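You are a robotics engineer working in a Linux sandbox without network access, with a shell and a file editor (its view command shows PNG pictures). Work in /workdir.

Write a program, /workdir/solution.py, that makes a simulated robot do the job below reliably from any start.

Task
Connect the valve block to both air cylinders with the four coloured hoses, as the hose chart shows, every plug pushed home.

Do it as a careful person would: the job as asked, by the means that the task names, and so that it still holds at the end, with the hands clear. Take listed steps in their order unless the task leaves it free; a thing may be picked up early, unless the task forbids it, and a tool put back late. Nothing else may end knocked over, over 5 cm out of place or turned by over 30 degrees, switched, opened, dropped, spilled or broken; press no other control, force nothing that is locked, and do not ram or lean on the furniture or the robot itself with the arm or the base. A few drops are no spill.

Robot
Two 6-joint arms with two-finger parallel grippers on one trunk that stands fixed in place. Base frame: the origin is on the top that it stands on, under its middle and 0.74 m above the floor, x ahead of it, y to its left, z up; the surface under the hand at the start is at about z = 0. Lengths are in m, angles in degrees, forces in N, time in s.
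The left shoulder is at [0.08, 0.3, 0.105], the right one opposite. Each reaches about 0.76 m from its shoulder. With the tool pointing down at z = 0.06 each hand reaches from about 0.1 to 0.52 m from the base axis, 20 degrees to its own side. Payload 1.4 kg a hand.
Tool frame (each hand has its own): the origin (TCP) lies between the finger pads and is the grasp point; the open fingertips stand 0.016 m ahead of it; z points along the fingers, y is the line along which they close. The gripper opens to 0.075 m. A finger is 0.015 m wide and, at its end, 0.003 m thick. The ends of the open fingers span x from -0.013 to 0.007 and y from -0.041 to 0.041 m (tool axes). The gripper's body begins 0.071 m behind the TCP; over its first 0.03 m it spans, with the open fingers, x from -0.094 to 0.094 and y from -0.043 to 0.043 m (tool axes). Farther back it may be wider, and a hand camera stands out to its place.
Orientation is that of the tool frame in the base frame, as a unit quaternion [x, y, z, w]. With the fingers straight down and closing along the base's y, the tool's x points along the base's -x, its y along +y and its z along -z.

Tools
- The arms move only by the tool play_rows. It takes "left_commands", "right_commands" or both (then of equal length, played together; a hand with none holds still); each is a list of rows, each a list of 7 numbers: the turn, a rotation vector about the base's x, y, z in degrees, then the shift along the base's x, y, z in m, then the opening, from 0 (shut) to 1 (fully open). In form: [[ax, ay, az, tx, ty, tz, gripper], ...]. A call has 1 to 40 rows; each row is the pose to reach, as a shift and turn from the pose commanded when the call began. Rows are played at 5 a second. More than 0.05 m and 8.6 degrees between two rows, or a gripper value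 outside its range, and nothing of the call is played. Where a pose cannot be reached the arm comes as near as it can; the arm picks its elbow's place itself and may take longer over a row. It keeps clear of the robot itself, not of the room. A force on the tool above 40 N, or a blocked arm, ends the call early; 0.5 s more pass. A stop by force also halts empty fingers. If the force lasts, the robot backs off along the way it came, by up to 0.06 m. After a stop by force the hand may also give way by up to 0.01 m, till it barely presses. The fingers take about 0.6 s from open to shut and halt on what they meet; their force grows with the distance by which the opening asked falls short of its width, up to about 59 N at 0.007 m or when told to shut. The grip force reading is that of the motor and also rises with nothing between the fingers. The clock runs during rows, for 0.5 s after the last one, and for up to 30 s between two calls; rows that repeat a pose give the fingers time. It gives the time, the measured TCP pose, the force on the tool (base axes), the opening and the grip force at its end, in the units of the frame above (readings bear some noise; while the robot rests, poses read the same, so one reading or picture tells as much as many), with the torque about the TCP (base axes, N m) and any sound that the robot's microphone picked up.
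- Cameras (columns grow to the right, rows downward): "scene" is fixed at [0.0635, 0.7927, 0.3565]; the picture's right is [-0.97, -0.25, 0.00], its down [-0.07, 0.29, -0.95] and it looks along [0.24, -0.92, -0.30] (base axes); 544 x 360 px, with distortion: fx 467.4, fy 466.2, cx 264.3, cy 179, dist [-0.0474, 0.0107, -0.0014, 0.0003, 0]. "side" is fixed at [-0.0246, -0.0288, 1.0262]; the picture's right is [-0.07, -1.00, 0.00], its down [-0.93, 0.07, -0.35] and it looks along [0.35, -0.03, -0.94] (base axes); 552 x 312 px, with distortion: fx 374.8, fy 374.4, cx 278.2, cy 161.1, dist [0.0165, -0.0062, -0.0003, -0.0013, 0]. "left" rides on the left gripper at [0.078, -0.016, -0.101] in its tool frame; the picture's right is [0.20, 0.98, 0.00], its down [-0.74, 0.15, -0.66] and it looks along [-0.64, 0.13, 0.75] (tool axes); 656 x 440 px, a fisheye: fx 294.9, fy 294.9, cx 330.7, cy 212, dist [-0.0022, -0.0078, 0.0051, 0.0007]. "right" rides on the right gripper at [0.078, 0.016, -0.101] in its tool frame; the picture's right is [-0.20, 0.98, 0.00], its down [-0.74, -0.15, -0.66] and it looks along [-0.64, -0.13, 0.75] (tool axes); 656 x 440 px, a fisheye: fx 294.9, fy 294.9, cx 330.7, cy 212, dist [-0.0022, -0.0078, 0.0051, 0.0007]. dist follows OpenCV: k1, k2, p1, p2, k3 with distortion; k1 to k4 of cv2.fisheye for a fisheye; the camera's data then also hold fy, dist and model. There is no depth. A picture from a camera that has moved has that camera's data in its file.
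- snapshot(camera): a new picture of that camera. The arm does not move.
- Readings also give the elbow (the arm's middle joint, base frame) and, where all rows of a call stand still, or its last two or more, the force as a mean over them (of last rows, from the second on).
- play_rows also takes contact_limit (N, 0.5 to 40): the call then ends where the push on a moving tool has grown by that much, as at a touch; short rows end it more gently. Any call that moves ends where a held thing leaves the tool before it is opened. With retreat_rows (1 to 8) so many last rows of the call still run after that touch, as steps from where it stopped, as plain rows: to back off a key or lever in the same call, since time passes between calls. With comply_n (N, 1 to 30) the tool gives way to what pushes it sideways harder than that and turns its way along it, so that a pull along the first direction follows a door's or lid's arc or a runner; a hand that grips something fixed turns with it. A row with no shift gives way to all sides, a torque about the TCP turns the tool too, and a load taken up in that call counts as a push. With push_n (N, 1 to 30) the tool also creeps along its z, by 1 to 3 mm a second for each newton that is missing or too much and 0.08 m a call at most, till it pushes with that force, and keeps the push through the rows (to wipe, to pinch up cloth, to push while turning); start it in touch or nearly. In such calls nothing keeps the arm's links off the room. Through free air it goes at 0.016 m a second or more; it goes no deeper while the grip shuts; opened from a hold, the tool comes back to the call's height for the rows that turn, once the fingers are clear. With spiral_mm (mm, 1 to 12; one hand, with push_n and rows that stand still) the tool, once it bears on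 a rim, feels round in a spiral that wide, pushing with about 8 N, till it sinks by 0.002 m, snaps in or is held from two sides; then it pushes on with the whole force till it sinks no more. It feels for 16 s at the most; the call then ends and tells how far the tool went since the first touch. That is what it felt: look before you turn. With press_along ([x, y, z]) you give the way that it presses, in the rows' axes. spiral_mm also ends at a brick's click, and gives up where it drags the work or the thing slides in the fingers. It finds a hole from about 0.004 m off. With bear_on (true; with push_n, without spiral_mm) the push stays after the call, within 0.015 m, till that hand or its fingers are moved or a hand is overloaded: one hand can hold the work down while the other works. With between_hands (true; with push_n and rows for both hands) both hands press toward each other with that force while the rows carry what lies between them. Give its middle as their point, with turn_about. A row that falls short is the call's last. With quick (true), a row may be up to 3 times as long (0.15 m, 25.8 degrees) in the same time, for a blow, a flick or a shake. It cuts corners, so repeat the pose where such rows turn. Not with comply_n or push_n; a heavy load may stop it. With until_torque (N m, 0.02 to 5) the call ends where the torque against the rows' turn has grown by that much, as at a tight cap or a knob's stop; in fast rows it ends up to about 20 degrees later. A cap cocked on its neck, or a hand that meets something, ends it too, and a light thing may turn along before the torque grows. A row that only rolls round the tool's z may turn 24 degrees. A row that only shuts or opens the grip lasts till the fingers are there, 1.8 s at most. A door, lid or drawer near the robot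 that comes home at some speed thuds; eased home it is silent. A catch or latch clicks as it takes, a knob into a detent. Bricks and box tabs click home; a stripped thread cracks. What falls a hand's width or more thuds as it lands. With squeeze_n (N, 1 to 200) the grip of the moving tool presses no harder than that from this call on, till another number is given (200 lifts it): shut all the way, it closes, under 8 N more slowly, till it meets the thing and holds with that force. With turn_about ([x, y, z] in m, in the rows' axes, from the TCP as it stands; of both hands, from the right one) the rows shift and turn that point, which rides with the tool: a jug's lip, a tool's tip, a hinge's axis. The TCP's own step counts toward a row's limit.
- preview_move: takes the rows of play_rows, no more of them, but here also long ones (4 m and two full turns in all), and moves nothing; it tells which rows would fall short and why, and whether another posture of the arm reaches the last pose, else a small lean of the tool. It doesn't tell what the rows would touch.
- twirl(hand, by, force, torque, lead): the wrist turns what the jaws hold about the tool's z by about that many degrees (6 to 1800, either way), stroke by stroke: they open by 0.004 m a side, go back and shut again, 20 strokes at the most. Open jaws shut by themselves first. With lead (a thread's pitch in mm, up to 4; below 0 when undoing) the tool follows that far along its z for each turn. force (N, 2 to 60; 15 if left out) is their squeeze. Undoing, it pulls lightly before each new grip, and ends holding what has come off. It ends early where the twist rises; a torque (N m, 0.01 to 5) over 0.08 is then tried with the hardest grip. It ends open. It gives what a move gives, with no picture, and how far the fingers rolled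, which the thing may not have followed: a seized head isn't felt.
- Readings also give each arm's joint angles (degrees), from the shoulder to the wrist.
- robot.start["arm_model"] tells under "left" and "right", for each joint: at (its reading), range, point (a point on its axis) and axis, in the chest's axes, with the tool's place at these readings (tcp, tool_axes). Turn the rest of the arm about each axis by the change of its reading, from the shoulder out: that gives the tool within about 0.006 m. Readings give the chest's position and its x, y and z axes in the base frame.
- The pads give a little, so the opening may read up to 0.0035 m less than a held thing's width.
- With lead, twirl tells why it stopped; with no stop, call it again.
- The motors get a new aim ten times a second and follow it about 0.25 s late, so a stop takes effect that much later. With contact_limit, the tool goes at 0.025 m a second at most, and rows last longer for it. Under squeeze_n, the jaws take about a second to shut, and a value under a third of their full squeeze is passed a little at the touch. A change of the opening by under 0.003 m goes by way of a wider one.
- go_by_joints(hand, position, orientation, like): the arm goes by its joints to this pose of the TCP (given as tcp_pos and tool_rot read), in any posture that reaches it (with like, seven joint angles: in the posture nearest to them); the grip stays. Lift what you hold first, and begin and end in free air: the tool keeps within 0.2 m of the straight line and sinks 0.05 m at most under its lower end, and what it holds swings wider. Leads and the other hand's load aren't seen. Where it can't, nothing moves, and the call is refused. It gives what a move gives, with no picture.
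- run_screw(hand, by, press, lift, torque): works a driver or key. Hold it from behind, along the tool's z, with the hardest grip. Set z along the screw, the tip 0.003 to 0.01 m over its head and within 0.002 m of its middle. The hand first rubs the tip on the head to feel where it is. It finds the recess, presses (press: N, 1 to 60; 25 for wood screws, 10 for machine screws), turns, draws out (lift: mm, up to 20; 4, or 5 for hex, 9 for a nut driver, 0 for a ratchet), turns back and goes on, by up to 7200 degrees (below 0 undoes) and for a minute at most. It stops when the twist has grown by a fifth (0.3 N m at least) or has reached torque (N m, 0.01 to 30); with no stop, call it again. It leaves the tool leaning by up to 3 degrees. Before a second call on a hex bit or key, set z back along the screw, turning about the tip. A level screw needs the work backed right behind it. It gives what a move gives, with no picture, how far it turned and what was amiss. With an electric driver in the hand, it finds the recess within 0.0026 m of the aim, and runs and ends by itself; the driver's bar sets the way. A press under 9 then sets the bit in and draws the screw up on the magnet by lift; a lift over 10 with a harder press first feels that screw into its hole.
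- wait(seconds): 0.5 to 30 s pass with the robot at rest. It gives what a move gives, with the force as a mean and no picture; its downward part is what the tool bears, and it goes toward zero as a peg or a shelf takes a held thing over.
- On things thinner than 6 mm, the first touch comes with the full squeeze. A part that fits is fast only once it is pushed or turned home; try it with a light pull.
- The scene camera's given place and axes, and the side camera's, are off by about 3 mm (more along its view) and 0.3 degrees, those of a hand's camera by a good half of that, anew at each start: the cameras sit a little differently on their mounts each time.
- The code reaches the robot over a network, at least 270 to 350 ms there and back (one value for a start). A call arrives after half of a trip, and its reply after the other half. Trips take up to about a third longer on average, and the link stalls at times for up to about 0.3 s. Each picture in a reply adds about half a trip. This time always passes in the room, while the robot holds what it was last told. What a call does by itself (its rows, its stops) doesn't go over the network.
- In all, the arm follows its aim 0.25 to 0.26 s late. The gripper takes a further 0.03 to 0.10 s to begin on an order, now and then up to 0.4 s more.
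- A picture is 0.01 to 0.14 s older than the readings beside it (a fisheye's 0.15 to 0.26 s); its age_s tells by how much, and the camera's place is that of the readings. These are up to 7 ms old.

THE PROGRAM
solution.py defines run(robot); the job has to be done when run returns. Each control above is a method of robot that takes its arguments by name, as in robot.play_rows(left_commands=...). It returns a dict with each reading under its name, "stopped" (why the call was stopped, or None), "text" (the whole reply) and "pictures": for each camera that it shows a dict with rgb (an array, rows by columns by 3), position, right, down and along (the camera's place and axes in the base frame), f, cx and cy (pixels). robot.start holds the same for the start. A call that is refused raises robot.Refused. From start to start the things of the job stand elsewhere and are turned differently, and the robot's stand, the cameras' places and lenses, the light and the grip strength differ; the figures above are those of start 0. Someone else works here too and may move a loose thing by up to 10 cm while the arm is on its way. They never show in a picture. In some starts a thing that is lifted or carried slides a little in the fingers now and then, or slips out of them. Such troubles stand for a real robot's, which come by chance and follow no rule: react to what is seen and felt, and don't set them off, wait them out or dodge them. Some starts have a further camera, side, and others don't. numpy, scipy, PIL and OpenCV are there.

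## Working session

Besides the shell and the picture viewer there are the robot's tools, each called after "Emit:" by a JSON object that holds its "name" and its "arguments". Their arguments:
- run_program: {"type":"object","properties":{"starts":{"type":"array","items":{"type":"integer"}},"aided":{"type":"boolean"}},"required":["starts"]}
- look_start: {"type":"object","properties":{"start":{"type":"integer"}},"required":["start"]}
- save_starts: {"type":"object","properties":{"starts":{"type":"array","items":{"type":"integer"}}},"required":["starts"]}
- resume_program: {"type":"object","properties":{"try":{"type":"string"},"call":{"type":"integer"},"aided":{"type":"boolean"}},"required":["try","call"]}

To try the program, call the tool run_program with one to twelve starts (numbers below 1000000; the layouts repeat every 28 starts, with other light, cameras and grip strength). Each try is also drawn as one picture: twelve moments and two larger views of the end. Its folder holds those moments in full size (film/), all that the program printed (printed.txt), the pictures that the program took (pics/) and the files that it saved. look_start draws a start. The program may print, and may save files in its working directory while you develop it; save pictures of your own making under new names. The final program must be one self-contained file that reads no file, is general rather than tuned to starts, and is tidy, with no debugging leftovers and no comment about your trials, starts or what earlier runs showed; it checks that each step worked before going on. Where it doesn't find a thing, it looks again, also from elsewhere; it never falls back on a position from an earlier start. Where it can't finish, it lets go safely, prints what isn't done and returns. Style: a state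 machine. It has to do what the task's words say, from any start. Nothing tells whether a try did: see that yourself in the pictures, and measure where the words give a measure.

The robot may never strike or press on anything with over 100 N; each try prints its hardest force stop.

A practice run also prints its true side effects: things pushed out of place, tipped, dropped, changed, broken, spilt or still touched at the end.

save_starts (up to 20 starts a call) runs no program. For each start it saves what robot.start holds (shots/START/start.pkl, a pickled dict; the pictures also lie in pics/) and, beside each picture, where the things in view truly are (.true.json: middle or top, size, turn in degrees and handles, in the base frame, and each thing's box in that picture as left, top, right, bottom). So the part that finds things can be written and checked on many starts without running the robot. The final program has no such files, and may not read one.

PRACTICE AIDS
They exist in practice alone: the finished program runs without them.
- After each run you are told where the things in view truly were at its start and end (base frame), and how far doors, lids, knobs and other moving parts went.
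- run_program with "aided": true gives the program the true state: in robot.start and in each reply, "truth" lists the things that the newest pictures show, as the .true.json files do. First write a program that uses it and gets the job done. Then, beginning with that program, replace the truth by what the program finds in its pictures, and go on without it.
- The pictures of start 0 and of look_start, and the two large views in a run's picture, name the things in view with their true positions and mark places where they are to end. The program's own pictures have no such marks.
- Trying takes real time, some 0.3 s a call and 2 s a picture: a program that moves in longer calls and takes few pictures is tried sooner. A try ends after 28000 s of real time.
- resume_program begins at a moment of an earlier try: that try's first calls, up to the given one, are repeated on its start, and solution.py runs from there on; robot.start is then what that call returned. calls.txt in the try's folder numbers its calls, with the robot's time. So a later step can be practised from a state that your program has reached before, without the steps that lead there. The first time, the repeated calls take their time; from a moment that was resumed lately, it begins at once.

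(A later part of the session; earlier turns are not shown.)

Emit:
{"name": "run_program", "arguments": {"starts": [2], "aided": true}}

```text
start 2: the program ran to its end; ended at 194 s after 81 calls; force stops 0; side effects: none; picture: runs/007_start2/film.png
truly, at the start (base frame, m): yellow air hose middle [0.261, 0.265, 0.003]; yellow hose plug middle [0.363, 0.312, 0.008], turned -86.0 degrees; yellow hose plug middle [0.369, 0.232, 0.008], turned -86.0 degrees; blue air hose middle [0.218, 0.085, 0.003]; blue hose plug middle [0.315, 0.142, 0.008], turned -80.0 degrees; blue hose plug middle [0.329, 0.064, 0.008], turned -80.0 degrees; black air hose middle [0.193, -0.041, 0.003]; black hose plug middle [0.303, -0.016, 0.008], turned -98.0 degrees; black hose plug middle [0.291, -0.095, 0.008], turned -98.0 degrees; red air hose middle [0.179, -0.26, 0.003]; red hose plug middle [0.236, -0.163, 0.008], turned -51.0 degrees; red hose plug middle [0.286, -0.225, 0.008], turned -51.0 degrees; small yellow cylinder middle [0.31, 0.385, 0.035], turned -83.0 degrees; small yellow cylinder middle [0.385, 0.475, 0.035], turned -88.0 degrees; small yellow cylinder middle [0.215, 0.385, 0.035], turned -96.0 degrees; small yellow cylinder middle [0.29, 0.475, 0.035], turned -93.0 degrees
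truly, at the end (base frame, m): yellow air hose middle [0.261, 0.265, 0.003]; yellow hose plug middle [0.363, 0.312, 0.008], turned -86.0 degrees; yellow hose plug middle [0.369, 0.232, 0.008], turned -86.0 degrees; blue air hose middle [0.218, 0.085, 0.003]; blue hose plug middle [0.315, 0.142, 0.008], turned -80.0 degrees; blue hose plug middle [0.329, 0.064, 0.008], turned -80.0 degrees; black air hose middle [0.193, -0.041, 0.003]; black hose plug middle [0.303, -0.016, 0.008], turned -98.0 degrees; black hose plug middle [0.291, -0.095, 0.008], turned -98.0 degrees; red air hose middle [0.179, -0.26, 0.003]; red hose plug middle [0.236, -0.163, 0.008], turned -51.0 degrees; red hose plug middle [0.286, -0.225, 0.008], turned -51.0 degrees; small yellow cylinder middle [0.31, 0.385, 0.035], turned -83.0 degrees; small yellow cylinder middle [0.385, 0.475, 0.035], turned -88.0 degrees; hose chart middle [0.563, -0.047, 0.133], turned -89.0 degrees; small yellow cylinder middle [0.215, 0.385, 0.035], turned -96.0 degrees
23  0.54 -0.36  0.08 -0.12 -0.3 ] [0.27 1.04 0.14 0.58 0.38 0.2 ]
a -0.6 [-0.38  0.05 -0.25 -0.3  -0.21 -0.29] [0.22 0.65 0.35 0.3  0.39 0.31]
a -0.7 [-0.38  0.08 -0.31 -0.27 -0.21 -0.29] [0.32 0.78 0.39 0.43 0.49 0.41]
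a -0.8 [-0.56 -0.08 -0.36 -0.3  -0.59 -0.54] [0.24 0.72 0.44 0.5  0.21 0.26]
a -0.9 [-0.59 -0.09 -0.47 -0.32 -0.62 -0.47] [0.31 0.81 0.43 0.58 0.28 0.43]
a -1.0 [-0.62 -0.09 -0.7  -0.28 -0.65 -0.52] [0.38 0.91 0.3  0.72 0.35 0.48]
r0.05 1.0 [0.78 0.42 0.62 0.47 0.51 0.53] [-0.22 -0.58 -0.38 -0.53 -0.49 -0.47]
r0.05 3.0 [2.7  2.55 2.62 2.72 2.49 2.56] [-0.3  -0.45 -0.38 -0.28 -0.51 -0.44]
r0.05 1.0 [1.43 1.89 1.26 1.39 1.58 1.28] [0.43 0.89 0.26 0.39 0.58 0.28]
r0.05 -1.0 [-0.79 -0.26 -0.57 -0.95 -0.69 -0.64] [0.21 0.74 0.43 0.05 0.31 0.36]
r0.15 1.0 [0.58 0.46 0.69 0.44 0.42 0.59] [-0.42 -0.54 -0.31 -0.56 -0.58 -0.41]
r0.15 3.0 [2.55 2.32 2.64 2.35 2.29 2.47] [-0.45 -0.68 -0.36 -0.65 -0.71 -0.53]
r0.15 1.0 [1.23 1.92 1.48 1.57 1.36 1.18] [0.23 0.92 0.48 0.57 0.36 0.18]
r0.15 -1.0 [-0.73 -0.42 -0.28 -0.5  -0.66 -0.76] [0.27 0.58 0.72 0.5  0.34 0.24]
r0.4 1.0 [0.62 0.49 0.41 0.59 0.47 0.48] [-0.38 -0.51 -0.59 -0.41 -0.53 -0.52]
r0.4 3.0 [2.91 2.57 2.25 2.74 2.83 2.8 ] [-0.09 -0.43 -0.75 -0.26 -0.17 -0.2 ]
r0.4 1.0 [1.17 1.97 1.6  1.45 1.45 1.23] [0.17 0.97 0.6  0.45 0.45 0.23]
r0.4 -1.0 [-0.76 -0.06 -0.51 -0.47 -0.61 -0.66] [0.24 0.94 0.49 0.53 0.39 0.34]
d1 0 [-0.14  0.16  0.18 -0.04 -0.06 -0.09] [-0.14  0.16  0.18 -0.04 -0.06 -0.09]
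d1 0.1 [ 0.07 -0.06  0.71 -0.15  0.03  0.  ] [-0.03 -0.16  0.61 -0.25 -0.07 -0.1 ]
d1 0.3 [0.3  0.17 0.76 0.26 0.23 0.17] [ 0.   -0.13  0.46 -0.04 -0.07 -0.13]
d1 0.2 [0.14 0.35 0.57 0.1  0.18 0.23] [-0.06  0.15  0.37 -0.1  -0.02  0.03]
d1 -0.3 [-0.38 -0.12 -0.19 -0.21 -0.25 -0.52] [-0.08  0.18  0.11  0.09  0.05 -0.22]
d1 0.5 [0.56 0.57 0.48 0.41 0.43 0.31] [ 0.06  0.07 -0.02 -0.09 -0.07 -0.19]
d1 0.5 [0.49 0.54 0.62 0.46 0.43 0.26] [-0.01  0.04  0.12 -0.04 -0.07 -0.24]
d2 0.0 [-0.02  0.03  0.06 -0.16  0.06 -0.16] [-0.02  0.03  0.06 -0.16  0.06 -0.16]
d2 0.1 [-0.1   0.37  0.26  0.08  0.11 -0.04] [-0.2   0.27  0.16 -0.02  0.01 -0.14]
d2 0.3 [0.24 0.27 0.49 0.32 0.27 0.09] [-0.06 -0.03  0.19  0.02 -0.03 -0.21]
d2 0.2 [0.45 0.35 0.37 0.22 0.48 0.35] [0.25 0.15 0.17 0.02 0.28 0.15]
d2 -0.3 [-0.3  -0.11 -0.23 -0.16 -0.22 -0.45] [-0.    0.19  0.07  0.14  0.08 -0.15]
d2 0.5 [0.61 0.34 0.54 0.68 0.58 0.58] [ 0.11 -0.16  0.04  0.18  0.08  0.08]
d2 0.5 [0.44 0.7  0.59 0.57 0.58 0.45] [-0.06  0.2   0.09  0.07  0.08 -0.05]
```

```bash
cd /workdir; cat runs/007_start2/printed.txt | head -38 | cut -d']' -f1
```

```text
a 0.1 [-0.17  0.5   0.44  0.05 -0.29 -0.23
a 0.2 [-0.19  0.57  0.36  0.18 -0.36 -0.22
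a 0.3 [-0.17  0.56  0.37  0.19 -0.35 -0.2 
a 0.4 [-0.06  0.57  0.37  0.19  0.14  0.05
a 0.5 [-0.06  0.5   0.47  0.08  0.03 -0.05
a 0.6 [0.32 0.54 0.41 0.2  0.39 0.15
a 0.7 [0.36 0.55 0.42 0.26 0.29 0.45
a 0.8 [0.51 0.62 0.4  0.35 0.51 0.47
a 0.9 [0.55 0.56 0.56 0.41 0.54 0.4 
a 1.0 [0.66 0.58 0.58 0.38 0.56 0.39
a 1.1 [0.6  0.73 0.51 0.54 0.47 0.74
a 1.2 [0.91 0.83 0.6  0.68 0.74 0.69
a 1.3 [0.94 0.79 0.89 0.76 0.82 0.75
a 1.4 [0.97 0.92 0.87 0.96 0.83 1.05
a 1.5 [1.2  1.06 1.06 1.02 0.99 0.84
a 1.6 [1.25 1.15 1.01 1.19 1.09 1.25
a 1.7 [1.36 1.15 1.21 1.19 1.15 1.38
a 1.8 [1.57 1.38 1.4  1.18 1.32 1.27
a 1.9 [1.51 1.47 1.74 1.33 1.32 1.29
a 2.0 [1.68 1.59 1.87 1.36 1.52 1.59
a 1.9 [1.65 1.57 1.92 1.32 1.51 1.56
a 1.8 [1.66 1.69 1.74 1.53 1.72 1.67
a 1.7 [1.58 1.62 1.79 1.46 1.6  1.6 
a 1.6 [1.49 1.62 1.79 1.45 1.59 1.63
a 1.5 [1.53 1.62 1.67 1.49 1.66 1.64
a 1.4 [1.39 1.67 1.5  1.52 1.55 1.63
a 1.3 [1.34 1.68 1.49 1.51 1.53 1.58
a 1.2 [1.28 1.66 1.47 1.5  1.48 1.29
a 1.1 [1.19 1.66 1.41 1.41 1.26 1.21
a 1.0 [1.28 1.67 1.35 1.29 1.44 1.36
a 0.9 [1.29 1.66 1.29 1.27 1.51 1.35
a 0.8 [1.2  1.6  1.11 1.13 1.38 0.99
a 0.7 [0.99 1.52 1.08 1.08 1.16 1.03
a 0.6 [0.96 1.4  1.19 0.92 1.11 0.98
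a 0.5 [0.91 1.08 1.01 0.75 1.17 1.06
a 0.4 [0.87 1.09 0.95 0.79 1.16 1.03
a 0.3 [0.5  1.11 0.86 0.58 0.56 0.49
a 0.2 [0.52 1.08 0.45 0.35 0.61 0.52
```

```bash
cd /workdir; ls; wc -l src/*; cat src/a_geom.py src/b_view.py
```

```text
dev
pics
runs
shots
solution.py
src
start0
  129 src/a_geom.py
  117 src/b_view.py
  149 src/c_plate.py
  175 src/d_arm.py
   50 src/e_job.py
  620 total
"""Connects the valve block to both air cylinders with four hoses, as the hose chart shows.

All task poses are in the plate's frame: the origin is on the table under the middle of the
row of port mouths, x points into the ports, y to the left, z up. The hand cameras see the
plate in nearly every picture, and a Kalman filter turns that into each arm's true pose.
"""
import cv2
import numpy as np
from scipy.spatial.transform import Rotation

X, Y, Z = np.eye(3)
DEG = np.pi / 180
SIDES = ("left", "right")

# The test plate.
PORT_Y = {"A": 0.225, "B": 0.145, "1": 0.054, "2": 0.018,
          "3": -0.018, "4": -0.054, "C": -0.145, "D": -0.225}
PORT_Z = 0.037
BORE_RADIUS = 0.00345
FACE_X, BACK_X = 0.0097, 0.054
FOOT_Z, TOP_Z = 0.0076, 0.0664

# The gripper.
FULL_OPENING = 0.075
FINGER = np.array([[8, 0, 17], [8, 3, 17], [-6, 0, 17], [-6, 3, 17], [8, 6, -18], [-19, 0, -1],
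                   [-38, 0, -26], [8, 23, -50], [8, 24, -72], [-46, 0, -52], [8, 0, -72],
                   [-46, 0, -72]]) / 1000


# ---------------------------------------------------------------- geometry

def turn(vector):
    return cv2.Rodrigues(np.asarray(vector, float))[0]


def turn_vector(matrix):
    return Rotation.from_matrix(matrix).as_rotvec()


def nearest_turn(matrix):
    left, _, right = np.linalg.svd(matrix)
    return left @ right


def unit(vector):
    return vector / (np.linalg.norm(vector, axis=-1, keepdims=True) + 1e-12)


def wrap(angle):
    return (angle + np.pi) % (2 * np.pi) - np.pi


def heading(yaw, pitch=0.0):
    """Unit vector with this yaw that rises by this pitch."""
    return np.array([np.cos(yaw) * np.cos(pitch), np.sin(yaw) * np.cos(pitch), np.sin(pitch)])


def tool_turn(yaw, lean):
    """Fingers down, closing across the heading, their tips leaning forward along it."""
    return turn(Z * yaw) @ turn(-Y * lean) @ np.diag([-1.0, 1.0, -1.0])


class Pose:
    def __init__(self, R, p):
        self.R, self.p = R, np.asarray(p, float)

    def __matmul__(self, other):
        return Pose(self.R @ other.R, self.R @ other.p + self.p)

    def inverse(self):
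        return Pose(self.R.T, -self.R.T @ self.p)

    def apply(self, points):
        return np.asarray(points) @ self.R.T + self.p

    def local(self, points):
        return (np.asarray(points) - self.p) @ self.R

    def moved(self, step):
        """This pose turned about its own origin by step[:3] and shifted by step[3:]."""
        return Pose(turn(step[:3]) @ self.R, self.p + step[3:])

    def shifted(self, shift):
        return Pose(self.R, self.p + shift)

    def step_from(self, other):
        return np.r_[turn_vector(self.R @ other.R.T), self.p - other.p]


class Chain:
    """Kinematics of one arm in the base frame."""

    def __init__(self, start, side):
        model = start["arm_model"][side]
        chest = Pose(np.array(start["chest axes"]).T, start["chest position"])
        self.used = [i for i, axis in enumerate(model["axis"]) if np.linalg.norm(axis) > 0.5]
        self.axes = unit(np.array(model["axis"])[self.used] @ chest.R.T)
        self.points = chest.apply(np.array(model["point"])[self.used])
        self.home = np.radians(model["at"])[self.used]
        self.range = np.radians(model["range"])[self.used]
        self.tool = chest @ Pose(nearest_turn(np.array(model["tool_axes"]).T), model["tcp"])

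    def forward(self, q):
        """The tool's pose and its Jacobian (turn, then shift)."""
        link, axes, points = Pose(np.eye(3), np.zeros(3)), [], []
        for axis, point, angle in zip(self.axes, self.points, q - self.home):
            axes.append(link.R @ axis)
            points.append(link.apply(point))
            R = turn(axis * angle)
            link = link @ Pose(R, point - R @ point)
        tool, axes = link @ self.tool, np.array(axes)
        return tool, np.vstack([axes.T, np.cross(axes, tool.p - np.array(points)).T])

    def solve(self, goal, seed):
        q = np.array(seed, float)
        for _ in range(30):
            tool, J = self.forward(q)
            error = goal.step_from(tool)
            if np.abs(error).max() < 1e-5:
                return q
            step = np.linalg.solve(J.T @ J + 1e-6 * np.eye(6), J.T @ error)
            q += step * min(1.0, 0.4 / np.abs(step).max())
        return None

    def margin(self, q):
        """The least angle by which a joint is clear of its end."""
        if q is None:
            return -np.pi
        return min((q - self.range[:, 0]).min(), (self.range[:, 1] - q).min())


# ---------------------------------------------------------------- pictures

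def camera_pose(picture):
    axes = np.array([picture["right"], picture["down"], picture["along"]]).T
    return Pose(nearest_turn(axes), picture["position"])


def sample(image, pixels):
    """Bilinear samples of an image at an array of pixels of any shape."""
    shape, count = pixels.shape[:-1], int(np.prod(pixels.shape[:-1]))
    grid = np.zeros((count // 1024 + 1, 1024, 2), np.float32)
    grid.reshape(-1, 2)[:count] = pixels.reshape(-1, 2)
    values = cv2.remap(image, grid, None, cv2.INTER_LINEAR)
    return values.reshape((-1,) + image.shape[2:])[:count].reshape(shape + image.shape[2:])


def disc(radius):
    return cv2.getStructuringElement(cv2.MORPH_ELLIPSE, (2 * radius + 1, 2 * radius + 1))


class View:
    """One picture of a hand's fisheye camera, with the gripper masked out."""

    def __init__(self, picture, mount, opening):
        self.rgb = picture["rgb"].astype(np.float32)
        self.focal = np.array([picture["f"], picture.get("fy", picture["f"])], np.float32)
        self.centre = np.array([picture["cx"], picture["cy"]], np.float32)
        self.dist = [float(k) for k in picture["dist"]]
        self.size = np.array(self.rgb.shape[1::-1])
        self.mount, self.opening = mount, opening
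        self.camera = None
        self.anchored = False
        self.hidden = self.gripper_mask()
        self.free = (cv2.dilate(self.hidden, disc(5)) == 0).astype(np.float32)
        self.grey = self.rgb @ np.float32([0.45, 0.45, 0.1])
        self.gradients = {}

    def pixel(self, points):
        """Pixels of points in the camera's frame."""
        radius = np.hypot(points[..., 0], points[..., 1]) + 1e-9
        angle = np.arctan2(radius, points[..., 2])
        scale = angle * self.stretch(angle) / radius
        return points[..., :2] * scale[..., None] * self.focal + self.centre

    def stretch(self, angle):
        k, square = self.dist, angle * angle
        return 1 + square * (k[0] + square * (k[1] + square * (k[2] + square * k[3])))

    def ray(self, pixels):
        flat = (np.asarray(pixels, float) - self.centre) / self.focal
        radius = np.linalg.norm(flat, axis=-1, keepdims=True) + 1e-9
        angle = radius
        for _ in range(4):
            angle = radius / self.stretch(angle)
        return np.concatenate([flat * np.sin(angle) / radius, np.cos(angle)], -1)

    def project(self, points, camera=None):
        return self.pixel((camera or self.camera).local(points))

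    def slopes(self, points, camera):
        """How the pixels of points change as the points shift: shape (n, 2, 3)."""
        here = self.project(points, camera)
        return np.stack([self.project(points + 1e-5 * e, camera) - here for e in (X, Y, Z)], -1) / 1e-5

    def fill_hull(self, mask, points, camera):
        pixels = self.project(points, camera).round().astype(np.int32)
        cv2.fillConvexPoly(mask, cv2.convexHull(pixels), 1)

    def gripper_mask(self):
        mask = np.zeros(self.rgb.shape[:2], np.uint8)
        for sign in (-1, 1):
            self.fill_hull(mask, (FINGER + Y * self.opening / 2) * [1, sign, 1], self.mount)
        body = [[x, y, z] for x in (-0.04, 0.012) for y in np.linspace(-0.044, 0.044, 5)
                for z in (-0.064, -0.11)]
        self.fill_hull(mask, np.array(body), self.mount)
        rows, columns = np.indices(mask.shape)
        mask[np.hypot(columns - self.centre[0], rows - self.centre[1]) > self.size[0] / 2 - 3] = 1
        mask[[0, -1]] = mask[:, [0, -1]] = 1
        return mask

    def is_free(self, pixels):
        return sample(self.free, pixels) > 0.5

    def gradient(self, blur):
        """Brightness gradient as a share of the brightness around, so that shade doesn't matter."""
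        if blur not in self.gradients:
            smooth = cv2.GaussianBlur(self.grey, (0, 0), blur)
            level = 8 * (cv2.GaussianBlur(self.grey, (0, 0), blur + 3) + 12)
            self.gradients[blur] = np.dstack([cv2.Sobel(smooth, -1, 1, 0) / level,
                                              cv2.Sobel(smooth, -1, 0, 1) / level])
        return self.gradients[blur]


def best_edges(strength, offsets, floor):
    """Per row of edge strengths along a normal: the offset of the best peak and its weight."""
    inner = strength[:, 1:-1]
    peak = (inner >= strength[:, :-2]) & (inner > strength[:, 2:]) & (inner > floor)
    score = peak * np.minimum(inner, 6 * floor) * np.exp(-0.72 * (offsets[1:-1] / offsets[-1]) ** 2)
    k, rows = score.argmax(1) + 1, np.arange(len(strength))
    before, top, after = strength[rows, k - 1], strength[rows, k], strength[rows, k + 1]
    fraction = 0.5 * (before - after) / np.minimum(before - 2 * top + after, -1e-9)
    found = score.max(1) > 0
    offset = offsets[k] + fraction * (offsets[1] - offsets[0])
    return np.where(found, offset, 0), found * np.clip(top / (3 * floor), 0, 1)


def robust_step(J, offset, weight, prior_info, prior_error, reach, noise):
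    """The step that takes model edges onto found ones, with its information and residuals."""
    step = np.zeros(J.shape[1])
    for k in range(6):
        scale = max(0.7, 0.5 * reach * 0.75 ** k)
        w = weight / (1 + ((offset - J @ step) / scale) ** 2) ** 2 / noise ** 2
        info = (J.T * w) @ J + prior_info
        step = np.linalg.solve(info, (J.T * w) @ offset - prior_info @ prior_error)
    return step, info, offset - J @ step
```

```bash
cd /workdir; cat src/c_plate.py
```

```text
# ---------------------------------------------------------------- the test plate

def port_mouth(port):
    return np.array([0.0, PORT_Y[port], PORT_Z])


class PlateFit:
    def __init__(self, camera, info=None, count=0, share=0.0):
        self.camera, self.info, self.count, self.share = camera, info, count, share
        self.quality = count * share


class Plate:
    """Edge model of the plate: dark end caps and solenoids, white labels and port bores."""

    def __init__(self):
        self.edges, self.boxes = [], []
        for port, y in PORT_Y.items():
            for angle in np.arange(12) * 30 * DEG:
                out = Y * np.cos(angle) + Z * np.sin(angle)
                self.add_edge(port_mouth(port) + out * BORE_RADIUS, np.cross(X, out), out, -X, port=port)
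            if port.isalpha():
                self.add_dark_box([FACE_X, y - 0.0122, FOOT_Z], [BACK_X, y + 0.0122, TOP_Z], (8, 5, 10))
                self.add_label(np.array([FACE_X, y, 0.05705]), Y * 0.0083, Z * 0.0077)
                self.boxes.append(([0.001, y - 0.009, PORT_Z - 0.009], [FACE_X, y + 0.009, PORT_Z + 0.009]))
        for low, high in ((0.0066, 0.066), (-0.066, -0.0066)):
            self.add_dark_box([0.0285, low, TOP_Z], [0.0518, high, 0.0833], (4, 12, 4))
        for left, right in ("AB", "CD"):
            self.boxes.append(([0.014, PORT_Y[right], 0.013], [0.05, PORT_Y[left], 0.061]))
        self.boxes.append(([FACE_X, -0.074, FOOT_Z], [BACK_X, 0.074, TOP_Z]))
        self.point, self.along, self.bright, self.face, self.other_face, self.port = (
            np.array(column) for column in zip(*self.edges))
        self.outline = self.other_face.any(1)
        self.low, self.high = (np.array(corners) for corners in zip(*self.boxes))

    def add_edge(self, point, along, bright, face, other_face=(0, 0, 0), port=""):
        self.edges.append((point, along, bright, face, other_face, port))

    def add_label(self, middle, half_width, half_height):
        for out, along in ((half_width, half_height), (half_height, half_width)):
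            for sign in (-1, 1):
                for share in (-0.6, -0.2, 0.2, 0.6):
                    self.add_edge(middle + sign * out + share * along, unit(along), -sign * unit(out), -X)

    def add_dark_box(self, low, high, counts):
        self.boxes.append((low, high))
        middle, half = np.add(low, high) / 2, np.subtract(high, low) / 2
        for a, count in enumerate(counts):
            along, first, second = np.roll(np.eye(3), -a, 0)
            for face in (first, -first):
                for other in (second, -second):
                    for share in np.linspace(-1, 1, count + 2)[1:-1]:
                        self.add_edge(middle + half * (face + other + share * along),
                                      along, face + other, face, other)

    def covers(self, points, eye):
        """Whether a part of the plate lies between each point and the eye."""
        way = (eye - points)[:, None] + 1e-9
        a, b = (self.low + 6e-4 - points[:, None]) / way, (self.high - 6e-4 - points[:, None]) / way
        enter, leave = np.minimum(a, b).max(2), np.maximum(a, b).min(2)
        return ((leave > enter) & (leave > 0)).any(1)

    def visible(self, view, camera, taken=()):
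        """Indices, pixels and dark-to-bright normals of the edges that face this camera."""
        to_eye = unit(camera.p - self.point)
        first, second = (to_eye * self.face).sum(1), (to_eye * self.other_face).sum(1)
        outline = (first * second < 0) & (np.abs(first) > 0.03) & (np.abs(second) > 0.03)
        index = np.flatnonzero(np.where(self.outline, outline, first > 0.25) & ~np.isin(self.port, list(taken)))
        index = index[~self.covers(self.point[index], camera.p)]
        pixels = view.project(self.point[index], camera)
        along = view.project(self.point[index] + 1e-4 * self.along[index], camera) - pixels
        bright = view.project(self.point[index] + 1e-4 * self.bright[index], camera) - pixels
        normals = unit(along[:, ::-1] * [1, -1])
        return index, pixels, normals * np.sign((normals * bright).sum(1, keepdims=True))

    def camera_slopes(self, view, camera, index):
        slopes = view.slopes(self.point[index], camera)
        return np.concatenate([np.cross(slopes, (self.point[index] - camera.p)[:, None]), -slopes], -1)

    def refine(self, view, camera, prior, prior_info, taken):
        for reach in (8, 5, 3, 2, 2):
            index, pixels, normals = self.visible(view, camera, taken)
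            free = view.is_free(pixels)
            if free.sum() < 30:
                return PlateFit(camera)
            index, pixels, normals = index[free], pixels[free], normals[free]
            offsets = np.arange(-reach, reach + 0.01, 0.5)
            line = pixels[:, None] + offsets[:, None] * normals[:, None]
            strength = (sample(view.gradient(0.7), line) * normals[:, None]).sum(-1)
            offset, weight = best_edges(strength, offsets, 0.035)
            J = np.einsum("nk,nkj->nj", normals, self.camera_slopes(view, camera, index))
            step, info, residual = robust_step(J, offset, weight, prior_info, camera.step_from(prior), reach, 0.9)
            camera = camera.moved(step)
        good = (weight > 0) & (np.abs(residual) < 1)
        return PlateFit(camera, info, good.sum(), good.mean())

    def likely_turns(self, view, camera, span, count=3):
        """The camera, turned by up to span, in the ways that best lay the model on the picture."""
        index, pixels, normals = self.visible(view, camera)
        inside = np.flatnonzero((np.abs(pixels - view.centre) < view.size / 2 + 20).all(1))[::2]
        if len(inside) < 10:
            return []
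        J = self.camera_slopes(view, camera, index[inside])[:, :, :3] @ camera.R
        fine, coarse = (np.linspace(-span, span, 2 * int(span / (step * DEG)) + 3) for step in (0.6, 1.4))
        turns = np.stack(np.meshgrid(fine, fine, coarse), -1).reshape(-1, 3)
        found = sample(view.gradient(2.0) * view.free[..., None],
                       pixels[inside] + np.einsum("nkj,gj->gnk", J, turns))
        score = np.clip((found * normals[inside]).sum(-1), -0.03, 0.08).sum(1)
        cameras = []
        for _ in range(count):
            best = turns[score.argmax()]
            cameras.append(Pose(camera.R @ turn(best), camera.p))
            score[np.linalg.norm((turns - best) * [1, 1, 0.4], axis=1) < 1.5 * DEG] = -np.inf
        return cameras

    def locate(self, view, prior, covariance, taken=()):
        """The camera's pose near a prior one."""
        info = np.linalg.inv(covariance)
        fit = self.refine(view, prior, prior, info, taken)
        if fit.share > 0.8:
            return fit
        span = np.clip(2.5 * np.sqrt(np.diag(covariance)[:3].max()), 2.5 * DEG, 8 * DEG)
        others = [self.refine(view, camera, prior, info, taken) for camera in self.likely_turns(view, prior, span)]
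        return max([fit] + others, key=lambda f: f.quality)

    def search(self, view, read_camera):
        """The camera's pose in the plate's frame, wherever the plate stands ahead of the robot."""
        gradient = view.gradient(3.5) * view.free[..., None]
        grid = np.stack(np.meshgrid(np.arange(0.3, 0.64, 0.01), np.arange(-0.3, 0.3, 0.007), 0.0), -1).reshape(-1, 3)
        guesses = []
        for tilt in np.array([-4, 0, 4]) * DEG:
            camera = Pose(read_camera.R @ turn(X * tilt), read_camera.p)
            origins = camera.local(grid).astype(np.float32)
            for yaw in np.arange(-66, 67, 3) * DEG:
                middle = Pose(turn(Z * yaw), grid.mean(0)).inverse() @ camera
                index, _, normals = self.visible(view, middle)
                few = np.flatnonzero(self.outline[index])[::5]
                points = origins[:, None] + (self.point[index[few]] @ middle.R).astype(np.float32)
                score = np.clip((sample(gradient, view.pixel(points)) * normals[few]).sum(-1), -0.02, 0.05).sum(1)
                guesses.append((score.max(), Pose(turn(Z * yaw), grid[score.argmax()]).inverse() @ camera))
        covariance = np.diag([2 * DEG] * 3 + [0.03] * 3) ** 2
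        best = PlateFit(None)
        for _, camera in sorted(guesses, key=lambda guess: -guess[0])[:12]:
            best = max(best, self.locate(view, camera, covariance), key=lambda f: f.quality)
            if best.share > 0.85 and best.count > 120:
                break
        return best
```

```bash
cd /workdir; cat src/d_arm.py src/e_job.py; cat dev/hooks.py dev/build.sh; cat solution.py
```

```text
# ---------------------------------------------------------------- arms

class Calibration:
    """Kalman filter over the plate's place and each arm's joint and camera errors."""

    PARTS = ("offset", "slack", "play", "mount")
    PLAY = np.array([0.08, 0.12, 0.15, 0.3, 0.2, 0.2]) * DEG

    def __init__(self):
        arm = np.r_[np.array([0.5, 0.7, 0.7, 3, 3, 3]) * DEG, np.array([0.15, 0.15, 0.15, 0.3, 0.3, 0.3]) * DEG,
                    self.PLAY, [0.2 * DEG] * 3, [0.0015] * 3]
        self.state = np.zeros(4 + 2 * len(arm))
        self.covariance = np.diag(np.r_[0.04, 0.04, 0.002, 6 * DEG, arm, arm] ** 2)

    def part(self, side, name):
        first = 4 + 6 * (len(self.PARTS) * SIDES.index(side) + self.PARTS.index(name))
        return slice(first, first + 6)

    def plate(self, state=None):
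        state = self.state if state is None else state
        return Pose(turn(Z * state[3]), state[:3])

    def place_plate(self, pose):
        self.state[:4] = *pose.p[:2], 0.0, np.arctan2(pose.R[1, 0], pose.R[0, 0])

    def joint_error(self, side, way, state=None):
        state = self.state if state is None else state
        offset, slack, play = (state[self.part(side, name)] for name in self.PARTS[:3])
        return offset + slack * way + play

    def tool(self, arm, q, state=None):
        true_q = q + self.joint_error(arm.side, arm.way, state)
        return self.plate(state).inverse() @ arm.chain.forward(true_q)[0]

    def mount(self, arm, state=None):
        state = self.state if state is None else state
        return arm.nominal_mount.moved(state[self.part(arm.side, "mount")])

    def predict(self, arm):
        """The camera's pose, its slopes against the state, and its covariance."""
        camera = self.tool(arm, arm.q) @ self.mount(arm)
        G = np.zeros((6, len(self.state)))
        for k in np.r_[:4, self.part(arm.side, "offset").start:self.part(arm.side, "mount").stop]:
            state = self.state.copy()
            state[k] += 1e-5
            G[:, k] = (self.tool(arm, arm.q, state) @ self.mount(arm, state)).step_from(camera) / 1e-5
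        noise = np.diag([0.05 * DEG] * 3 + [0.0002] * 3) ** 2
        return camera, G, G @ self.covariance @ G.T + noise

    def correct(self, prediction, fit):
        camera, G, covariance = prediction
        gain = self.covariance @ G.T @ np.linalg.inv(covariance)
        self.state += gain @ fit.camera.step_from(camera)
        self.covariance -= gain @ (covariance - np.linalg.inv(fit.info)) @ gain.T

    def loosen(self, side, travel):
        """The play that the last picture showed fades as the joints move on."""
        play = self.part(side, "play")
        keep = np.ones(len(self.state))
        keep[play] = np.exp(-np.abs(travel) / (12 * DEG))
        self.state *= keep
        self.covariance *= np.outer(keep, keep)
        self.covariance[play, play] += np.diag((1 - keep[play] ** 2) * self.PLAY ** 2)


class Friction:
    """Per joint, the lead of the command over the joint: bias + band * way of the last motion."""

    def __init__(self):
        self.state = np.c_[np.zeros(6), [0.25, 0.75, 0.7, 0.7, 0.6, 0.4]] * DEG
        self.covariance = np.tile(np.diag([0.3 * DEG, 0.3 * DEG]) ** 2, (6, 1, 1))

    def lead(self, way):
        return self.state[:, 0] + self.state[:, 1] * way

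    def learn(self, lead, way, moved):
        self.covariance += np.diag([0.05 * DEG, 0.02 * DEG]) ** 2
        for j in np.flatnonzero(moved & (np.abs(way) > 0.99)):
            h = np.array([1.0, way[j]])
            gain = self.covariance[j] @ h / (h @ self.covariance[j] @ h + (0.06 * DEG) ** 2)
            self.state[j] += gain * (lead[j] - h @ self.state[j])
            self.covariance[j] -= np.outer(gain, h @ self.covariance[j])


class OutOfReach(Exception):
    pass


class Arm:
    def __init__(self, robot, side, calibration):
        self.robot, self.side, self.calibration = robot, side, calibration
        self.chain = Chain(robot.start, side)
        self.q = self.chain.home
        self.read(robot.start)
        self.nominal_mount = self.read_tool.inverse() @ camera_pose(robot.start["pictures"][side])
        self.command = self.read_tool
        self.aim = self.opening
        self.way = np.zeros(6)
        self.friction = Friction()

    def read(self, reply):
        turned = Rotation.from_quat(reply[self.side + "_tool_rot"]).as_matrix()
        self.read_tool = Pose(turned, reply[self.side + "_tcp_pos"])
        seed = np.radians(reply[self.side + "_joint angles"])[self.chain.used]
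        q = self.chain.solve(self.read_tool, seed)
        self.q = seed if q is None else q
        self.opening = reply[self.side + "_gripper_width"]
        self.force = np.array(reply[self.side + "_ft_force"])
        self.reply = reply

    @property
    def tool(self):
        return self.calibration.tool(self, self.q)

    @property
    def mount(self):
        return self.calibration.mount(self)

    def joints(self, tool, seed=None):
        """The joint readings that put the tool at this pose of the plate's frame, or None."""
        error = self.calibration.joint_error(self.side, self.way)
        q = self.chain.solve(self.calibration.plate() @ tool, (self.q if seed is None else seed) + error)
        return None if q is None else q - error

    def line(self, goal, speed, start=None, seed=None):
        """Joint readings, one a row, that ease the tool along a straight line at this top speed."""
        start = start or self.tool
        step = goal.step_from(start)
        length = max(np.linalg.norm(step[3:]), 0.15 * np.linalg.norm(step[:3]))
        count = int(np.ceil(1.5 * length / (0.2 * speed))) + 1
        path, q = [], self.q if seed is None else seed
        for share in np.arange(1, count + 1) / count:
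            q = self.joints(start.moved(step * share ** 2 * (3 - 2 * share)), q)
            if self.chain.margin(q) < 2 * DEG:
                raise OutOfReach
            path.append(q)
        return path

    def play(self, path, opening=None, push=None, rest=1, free=True, **options):
        """Takes the joints through these readings, leading each one by its friction."""
        if opening is not None:
            self.aim = opening
        before, last, poses = self.q, self.q, []
        for k, q in enumerate(path):
            self.way = np.clip(self.way + (q - last) / (0.03 * DEG), -1, 1)
            commanded = q + self.friction.lead(self.way) + (0 if push is None else push[k])
            poses.append(self.chain.forward(commanded)[0])
            last = q
        poses += (poses[-1:] or [self.command]) * rest
        while poses:
            part, poses = poses[:40], poses[40:]
            steps = [pose.step_from(self.command) for pose in part]
            rows = [[*np.degrees(s[:3]).tolist(), *s[3:].tolist(), min(1.0, self.aim / FULL_OPENING)] for s in steps]
            self.read(self.robot.play_rows(**{self.side + "_commands": rows}, **options))
            self.command = part[-1]
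        self.calibration.loosen(self.side, self.q - before)
        if path and free:
            self.friction.learn(commanded - self.q, self.way, np.abs(self.q - before) > 0.08 * DEG)

    def swing(self, goal, opening=None):
        """Goes to these joint readings through free air."""
        there = self.chain.forward(goal)[0].step_from(self.read_tool)
        length = max(np.linalg.norm(there[3:]), 0.25 * np.abs(goal - self.q).max())
        count = int(length / 0.016) + 3
        shares = np.arange(1, count + 1) / count
        self.play([self.q + (goal - self.q) * s ** 2 * (3 - 2 * s) for s in shares], opening)

    def move(self, goal, speed=0.1, **options):
        self.play(self.line(goal, speed), **options)

    def snapshot(self):
        picture = self.robot.snapshot(camera=self.side)["pictures"][self.side]
        return View(picture, self.mount, self.opening)


# ---------------------------------------------------------------- the job

class Job:
    def __init__(self, robot):
        self.robot = robot
        self.plate = Plate()
        self.calibration = Calibration()
        self.arms = {side: Arm(robot, side, self.calibration) for side in SIDES}
        self.plugged = {}

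    def anchor(self, arm, view):
        prediction = self.calibration.predict(arm)
        fit = self.plate.locate(view, prediction[0], prediction[2], self.plugged)
        view.anchored = fit.share > 0.6 and fit.count > 50
        if view.anchored:
            self.calibration.correct(prediction, fit)
        view.camera = fit.camera if view.anchored else prediction[0]
        view.fit, view.prediction = fit, prediction
        return view

    def look(self, arm):
        return self.anchor(arm, arm.snapshot())

    def to_base_pose(self, arm, place, yaw, lean, opening=None):
        sign = 1 if arm.side == "left" else -1
        goal = Pose(tool_turn(sign * yaw * DEG, lean * DEG), np.multiply(place, [1, sign, 1]))
        arm.swing(arm.chain.solve(goal, arm.q), opening)

    def park(self, arm):
        self.to_base_pose(arm, (0.22, 0.36, 0.19), 0, 18, 0.03)

    def find_plate(self):
        for arm in self.arms.values():
            self.park(arm)
        for place, yaw, lean in (((0.22, 0.12, 0.17), -10, 14), ((0.2, 0.2, 0.18), -35, 18)):
            for arm in self.arms.values():
                self.to_base_pose(arm, place, yaw, lean, FULL_OPENING)
                view = arm.snapshot()
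                read_camera = arm.read_tool @ arm.nominal_mount
                fit = self.plate.search(view, read_camera)
                if fit.share > 0.78 and fit.count > 100:
                    self.calibration.place_plate(read_camera @ fit.camera.inverse())
                    prediction = self.calibration.predict(arm)
                    fit = self.plate.refine(view, fit.camera, prediction[0], np.linalg.inv(prediction[2]), ())
                    self.calibration.correct(prediction, fit)
                    return arm
                self.park(arm)
        return None
import pickle, time, numpy as np, sol
from sol import *
np.set_printoptions(suppress=True,linewidth=220)
LOG=[]
class Spy:
    def __init__(s,robot): s.r=robot; s.start=robot.start; s.Refused=robot.Refused; s.truth=robot.start.get('truth'); s.n=0; s.pic=None
    def __getattr__(s,k):
        f=getattr(s.r,k)
        def g(**kw):
            r=f(**kw); s.n+=1
            if r.get('truth'): s.truth=r['truth']
            if k=='snapshot': s.pic=r['pictures'][kw['camera']]
            else:
                extra=[l for l in r['text'].split('\n') if not any(l.startswith(k) for k in ('t:','left_','right_','chest','left joints','right joints'))]
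                if extra or r['stopped']: print('   ##',s.n,r['t'],r['stopped'],extra)
            return r
        return g
def mm(v): return (np.asarray(v)*1000).round(1)
def dg(v): return np.degrees(v).round(2)
_anchor=Job.anchor
def anchor(s,arm,view,*a,**k):
    _anchor(s,arm,view,*a,**k); d=view.fit.camera.step_from(view.prediction[0])
    print('  look',len(LOG),arm.side,view.fit.count,round(view.fit.share,2),'innov',dg(d[:3]),mm(d[3:]))
    LOG.append(dict(side=arm.side,pic=s.robot.pic,mount=view.mount,opening=view.opening,camera=view.camera,anchored=view.anchored,q=arm.q.copy(),way=arm.way.copy(),truth=s.robot.truth,plate=s.calibration.plate(),tool=arm.tool,info=view.fit.info-np.linalg.inv(view.prediction[2]) if view.anchored else None,call=s.robot.n,tag=getattr(s,'tag',None)))
    return view
Job.anchor=anchor
def save(): pickle.dump(LOG,open('log.pkl','wb'))
#!/bin/bash
cd /workdir/src; cat [a-z]_*.py > /workdir/dev/sol.py
import sys; sys.path.insert(0,'/workdir/dev')
from hooks import *
def run(robot):
    robot=Spy(robot); job=Job(robot); arm=job.arms['right']
    job.to_base_pose(arm,(0.36,0.12,0.09),0,25,0.016)
    arm.friction.state[:]=0; q0=arm.chain.solve(arm.command,arm.q); out=[]
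    def raw(qs,tag):
        arm.play([q0+np.radians(d)*np.ones(6) for d in qs],free=False,rest=1); out.append((tag,qs[-1],np.degrees(arm.q-q0)))
    d=0
    for k in range(20): d+=0.1; raw([d],'a')
    for k in range(30): d-=0.1; raw([d],'a')
    for rate in (0.05,0.15,0.4):
        for s in (1,1,-1,-1):
            n=int(round(2/rate)); raw([d+s*2*(k+1)/n for k in range(n)],'r%g'%rate); d+=2*s
    for t in (0,0.1,0.3,0.2,-0.3,0.5,0.5):
        raw([t+a for a in (1.2,-1.1,1.0,-.9,.8,-.7,.6,-.5,.4,-.3,.2,-.1,0)],'d1')
    for t in (0,0.1,0.3,0.2,-0.3,0.5,0.5):
        raw([t+a for a in np.repeat((1.0,-.9,.8,-.7,.6,-.5,.4,-.3,.2,0),2)],'d2')
    for o in out: print(o[0],round(o[1],2),o[2].round(2),(o[2]-o[1]).round(2))
```

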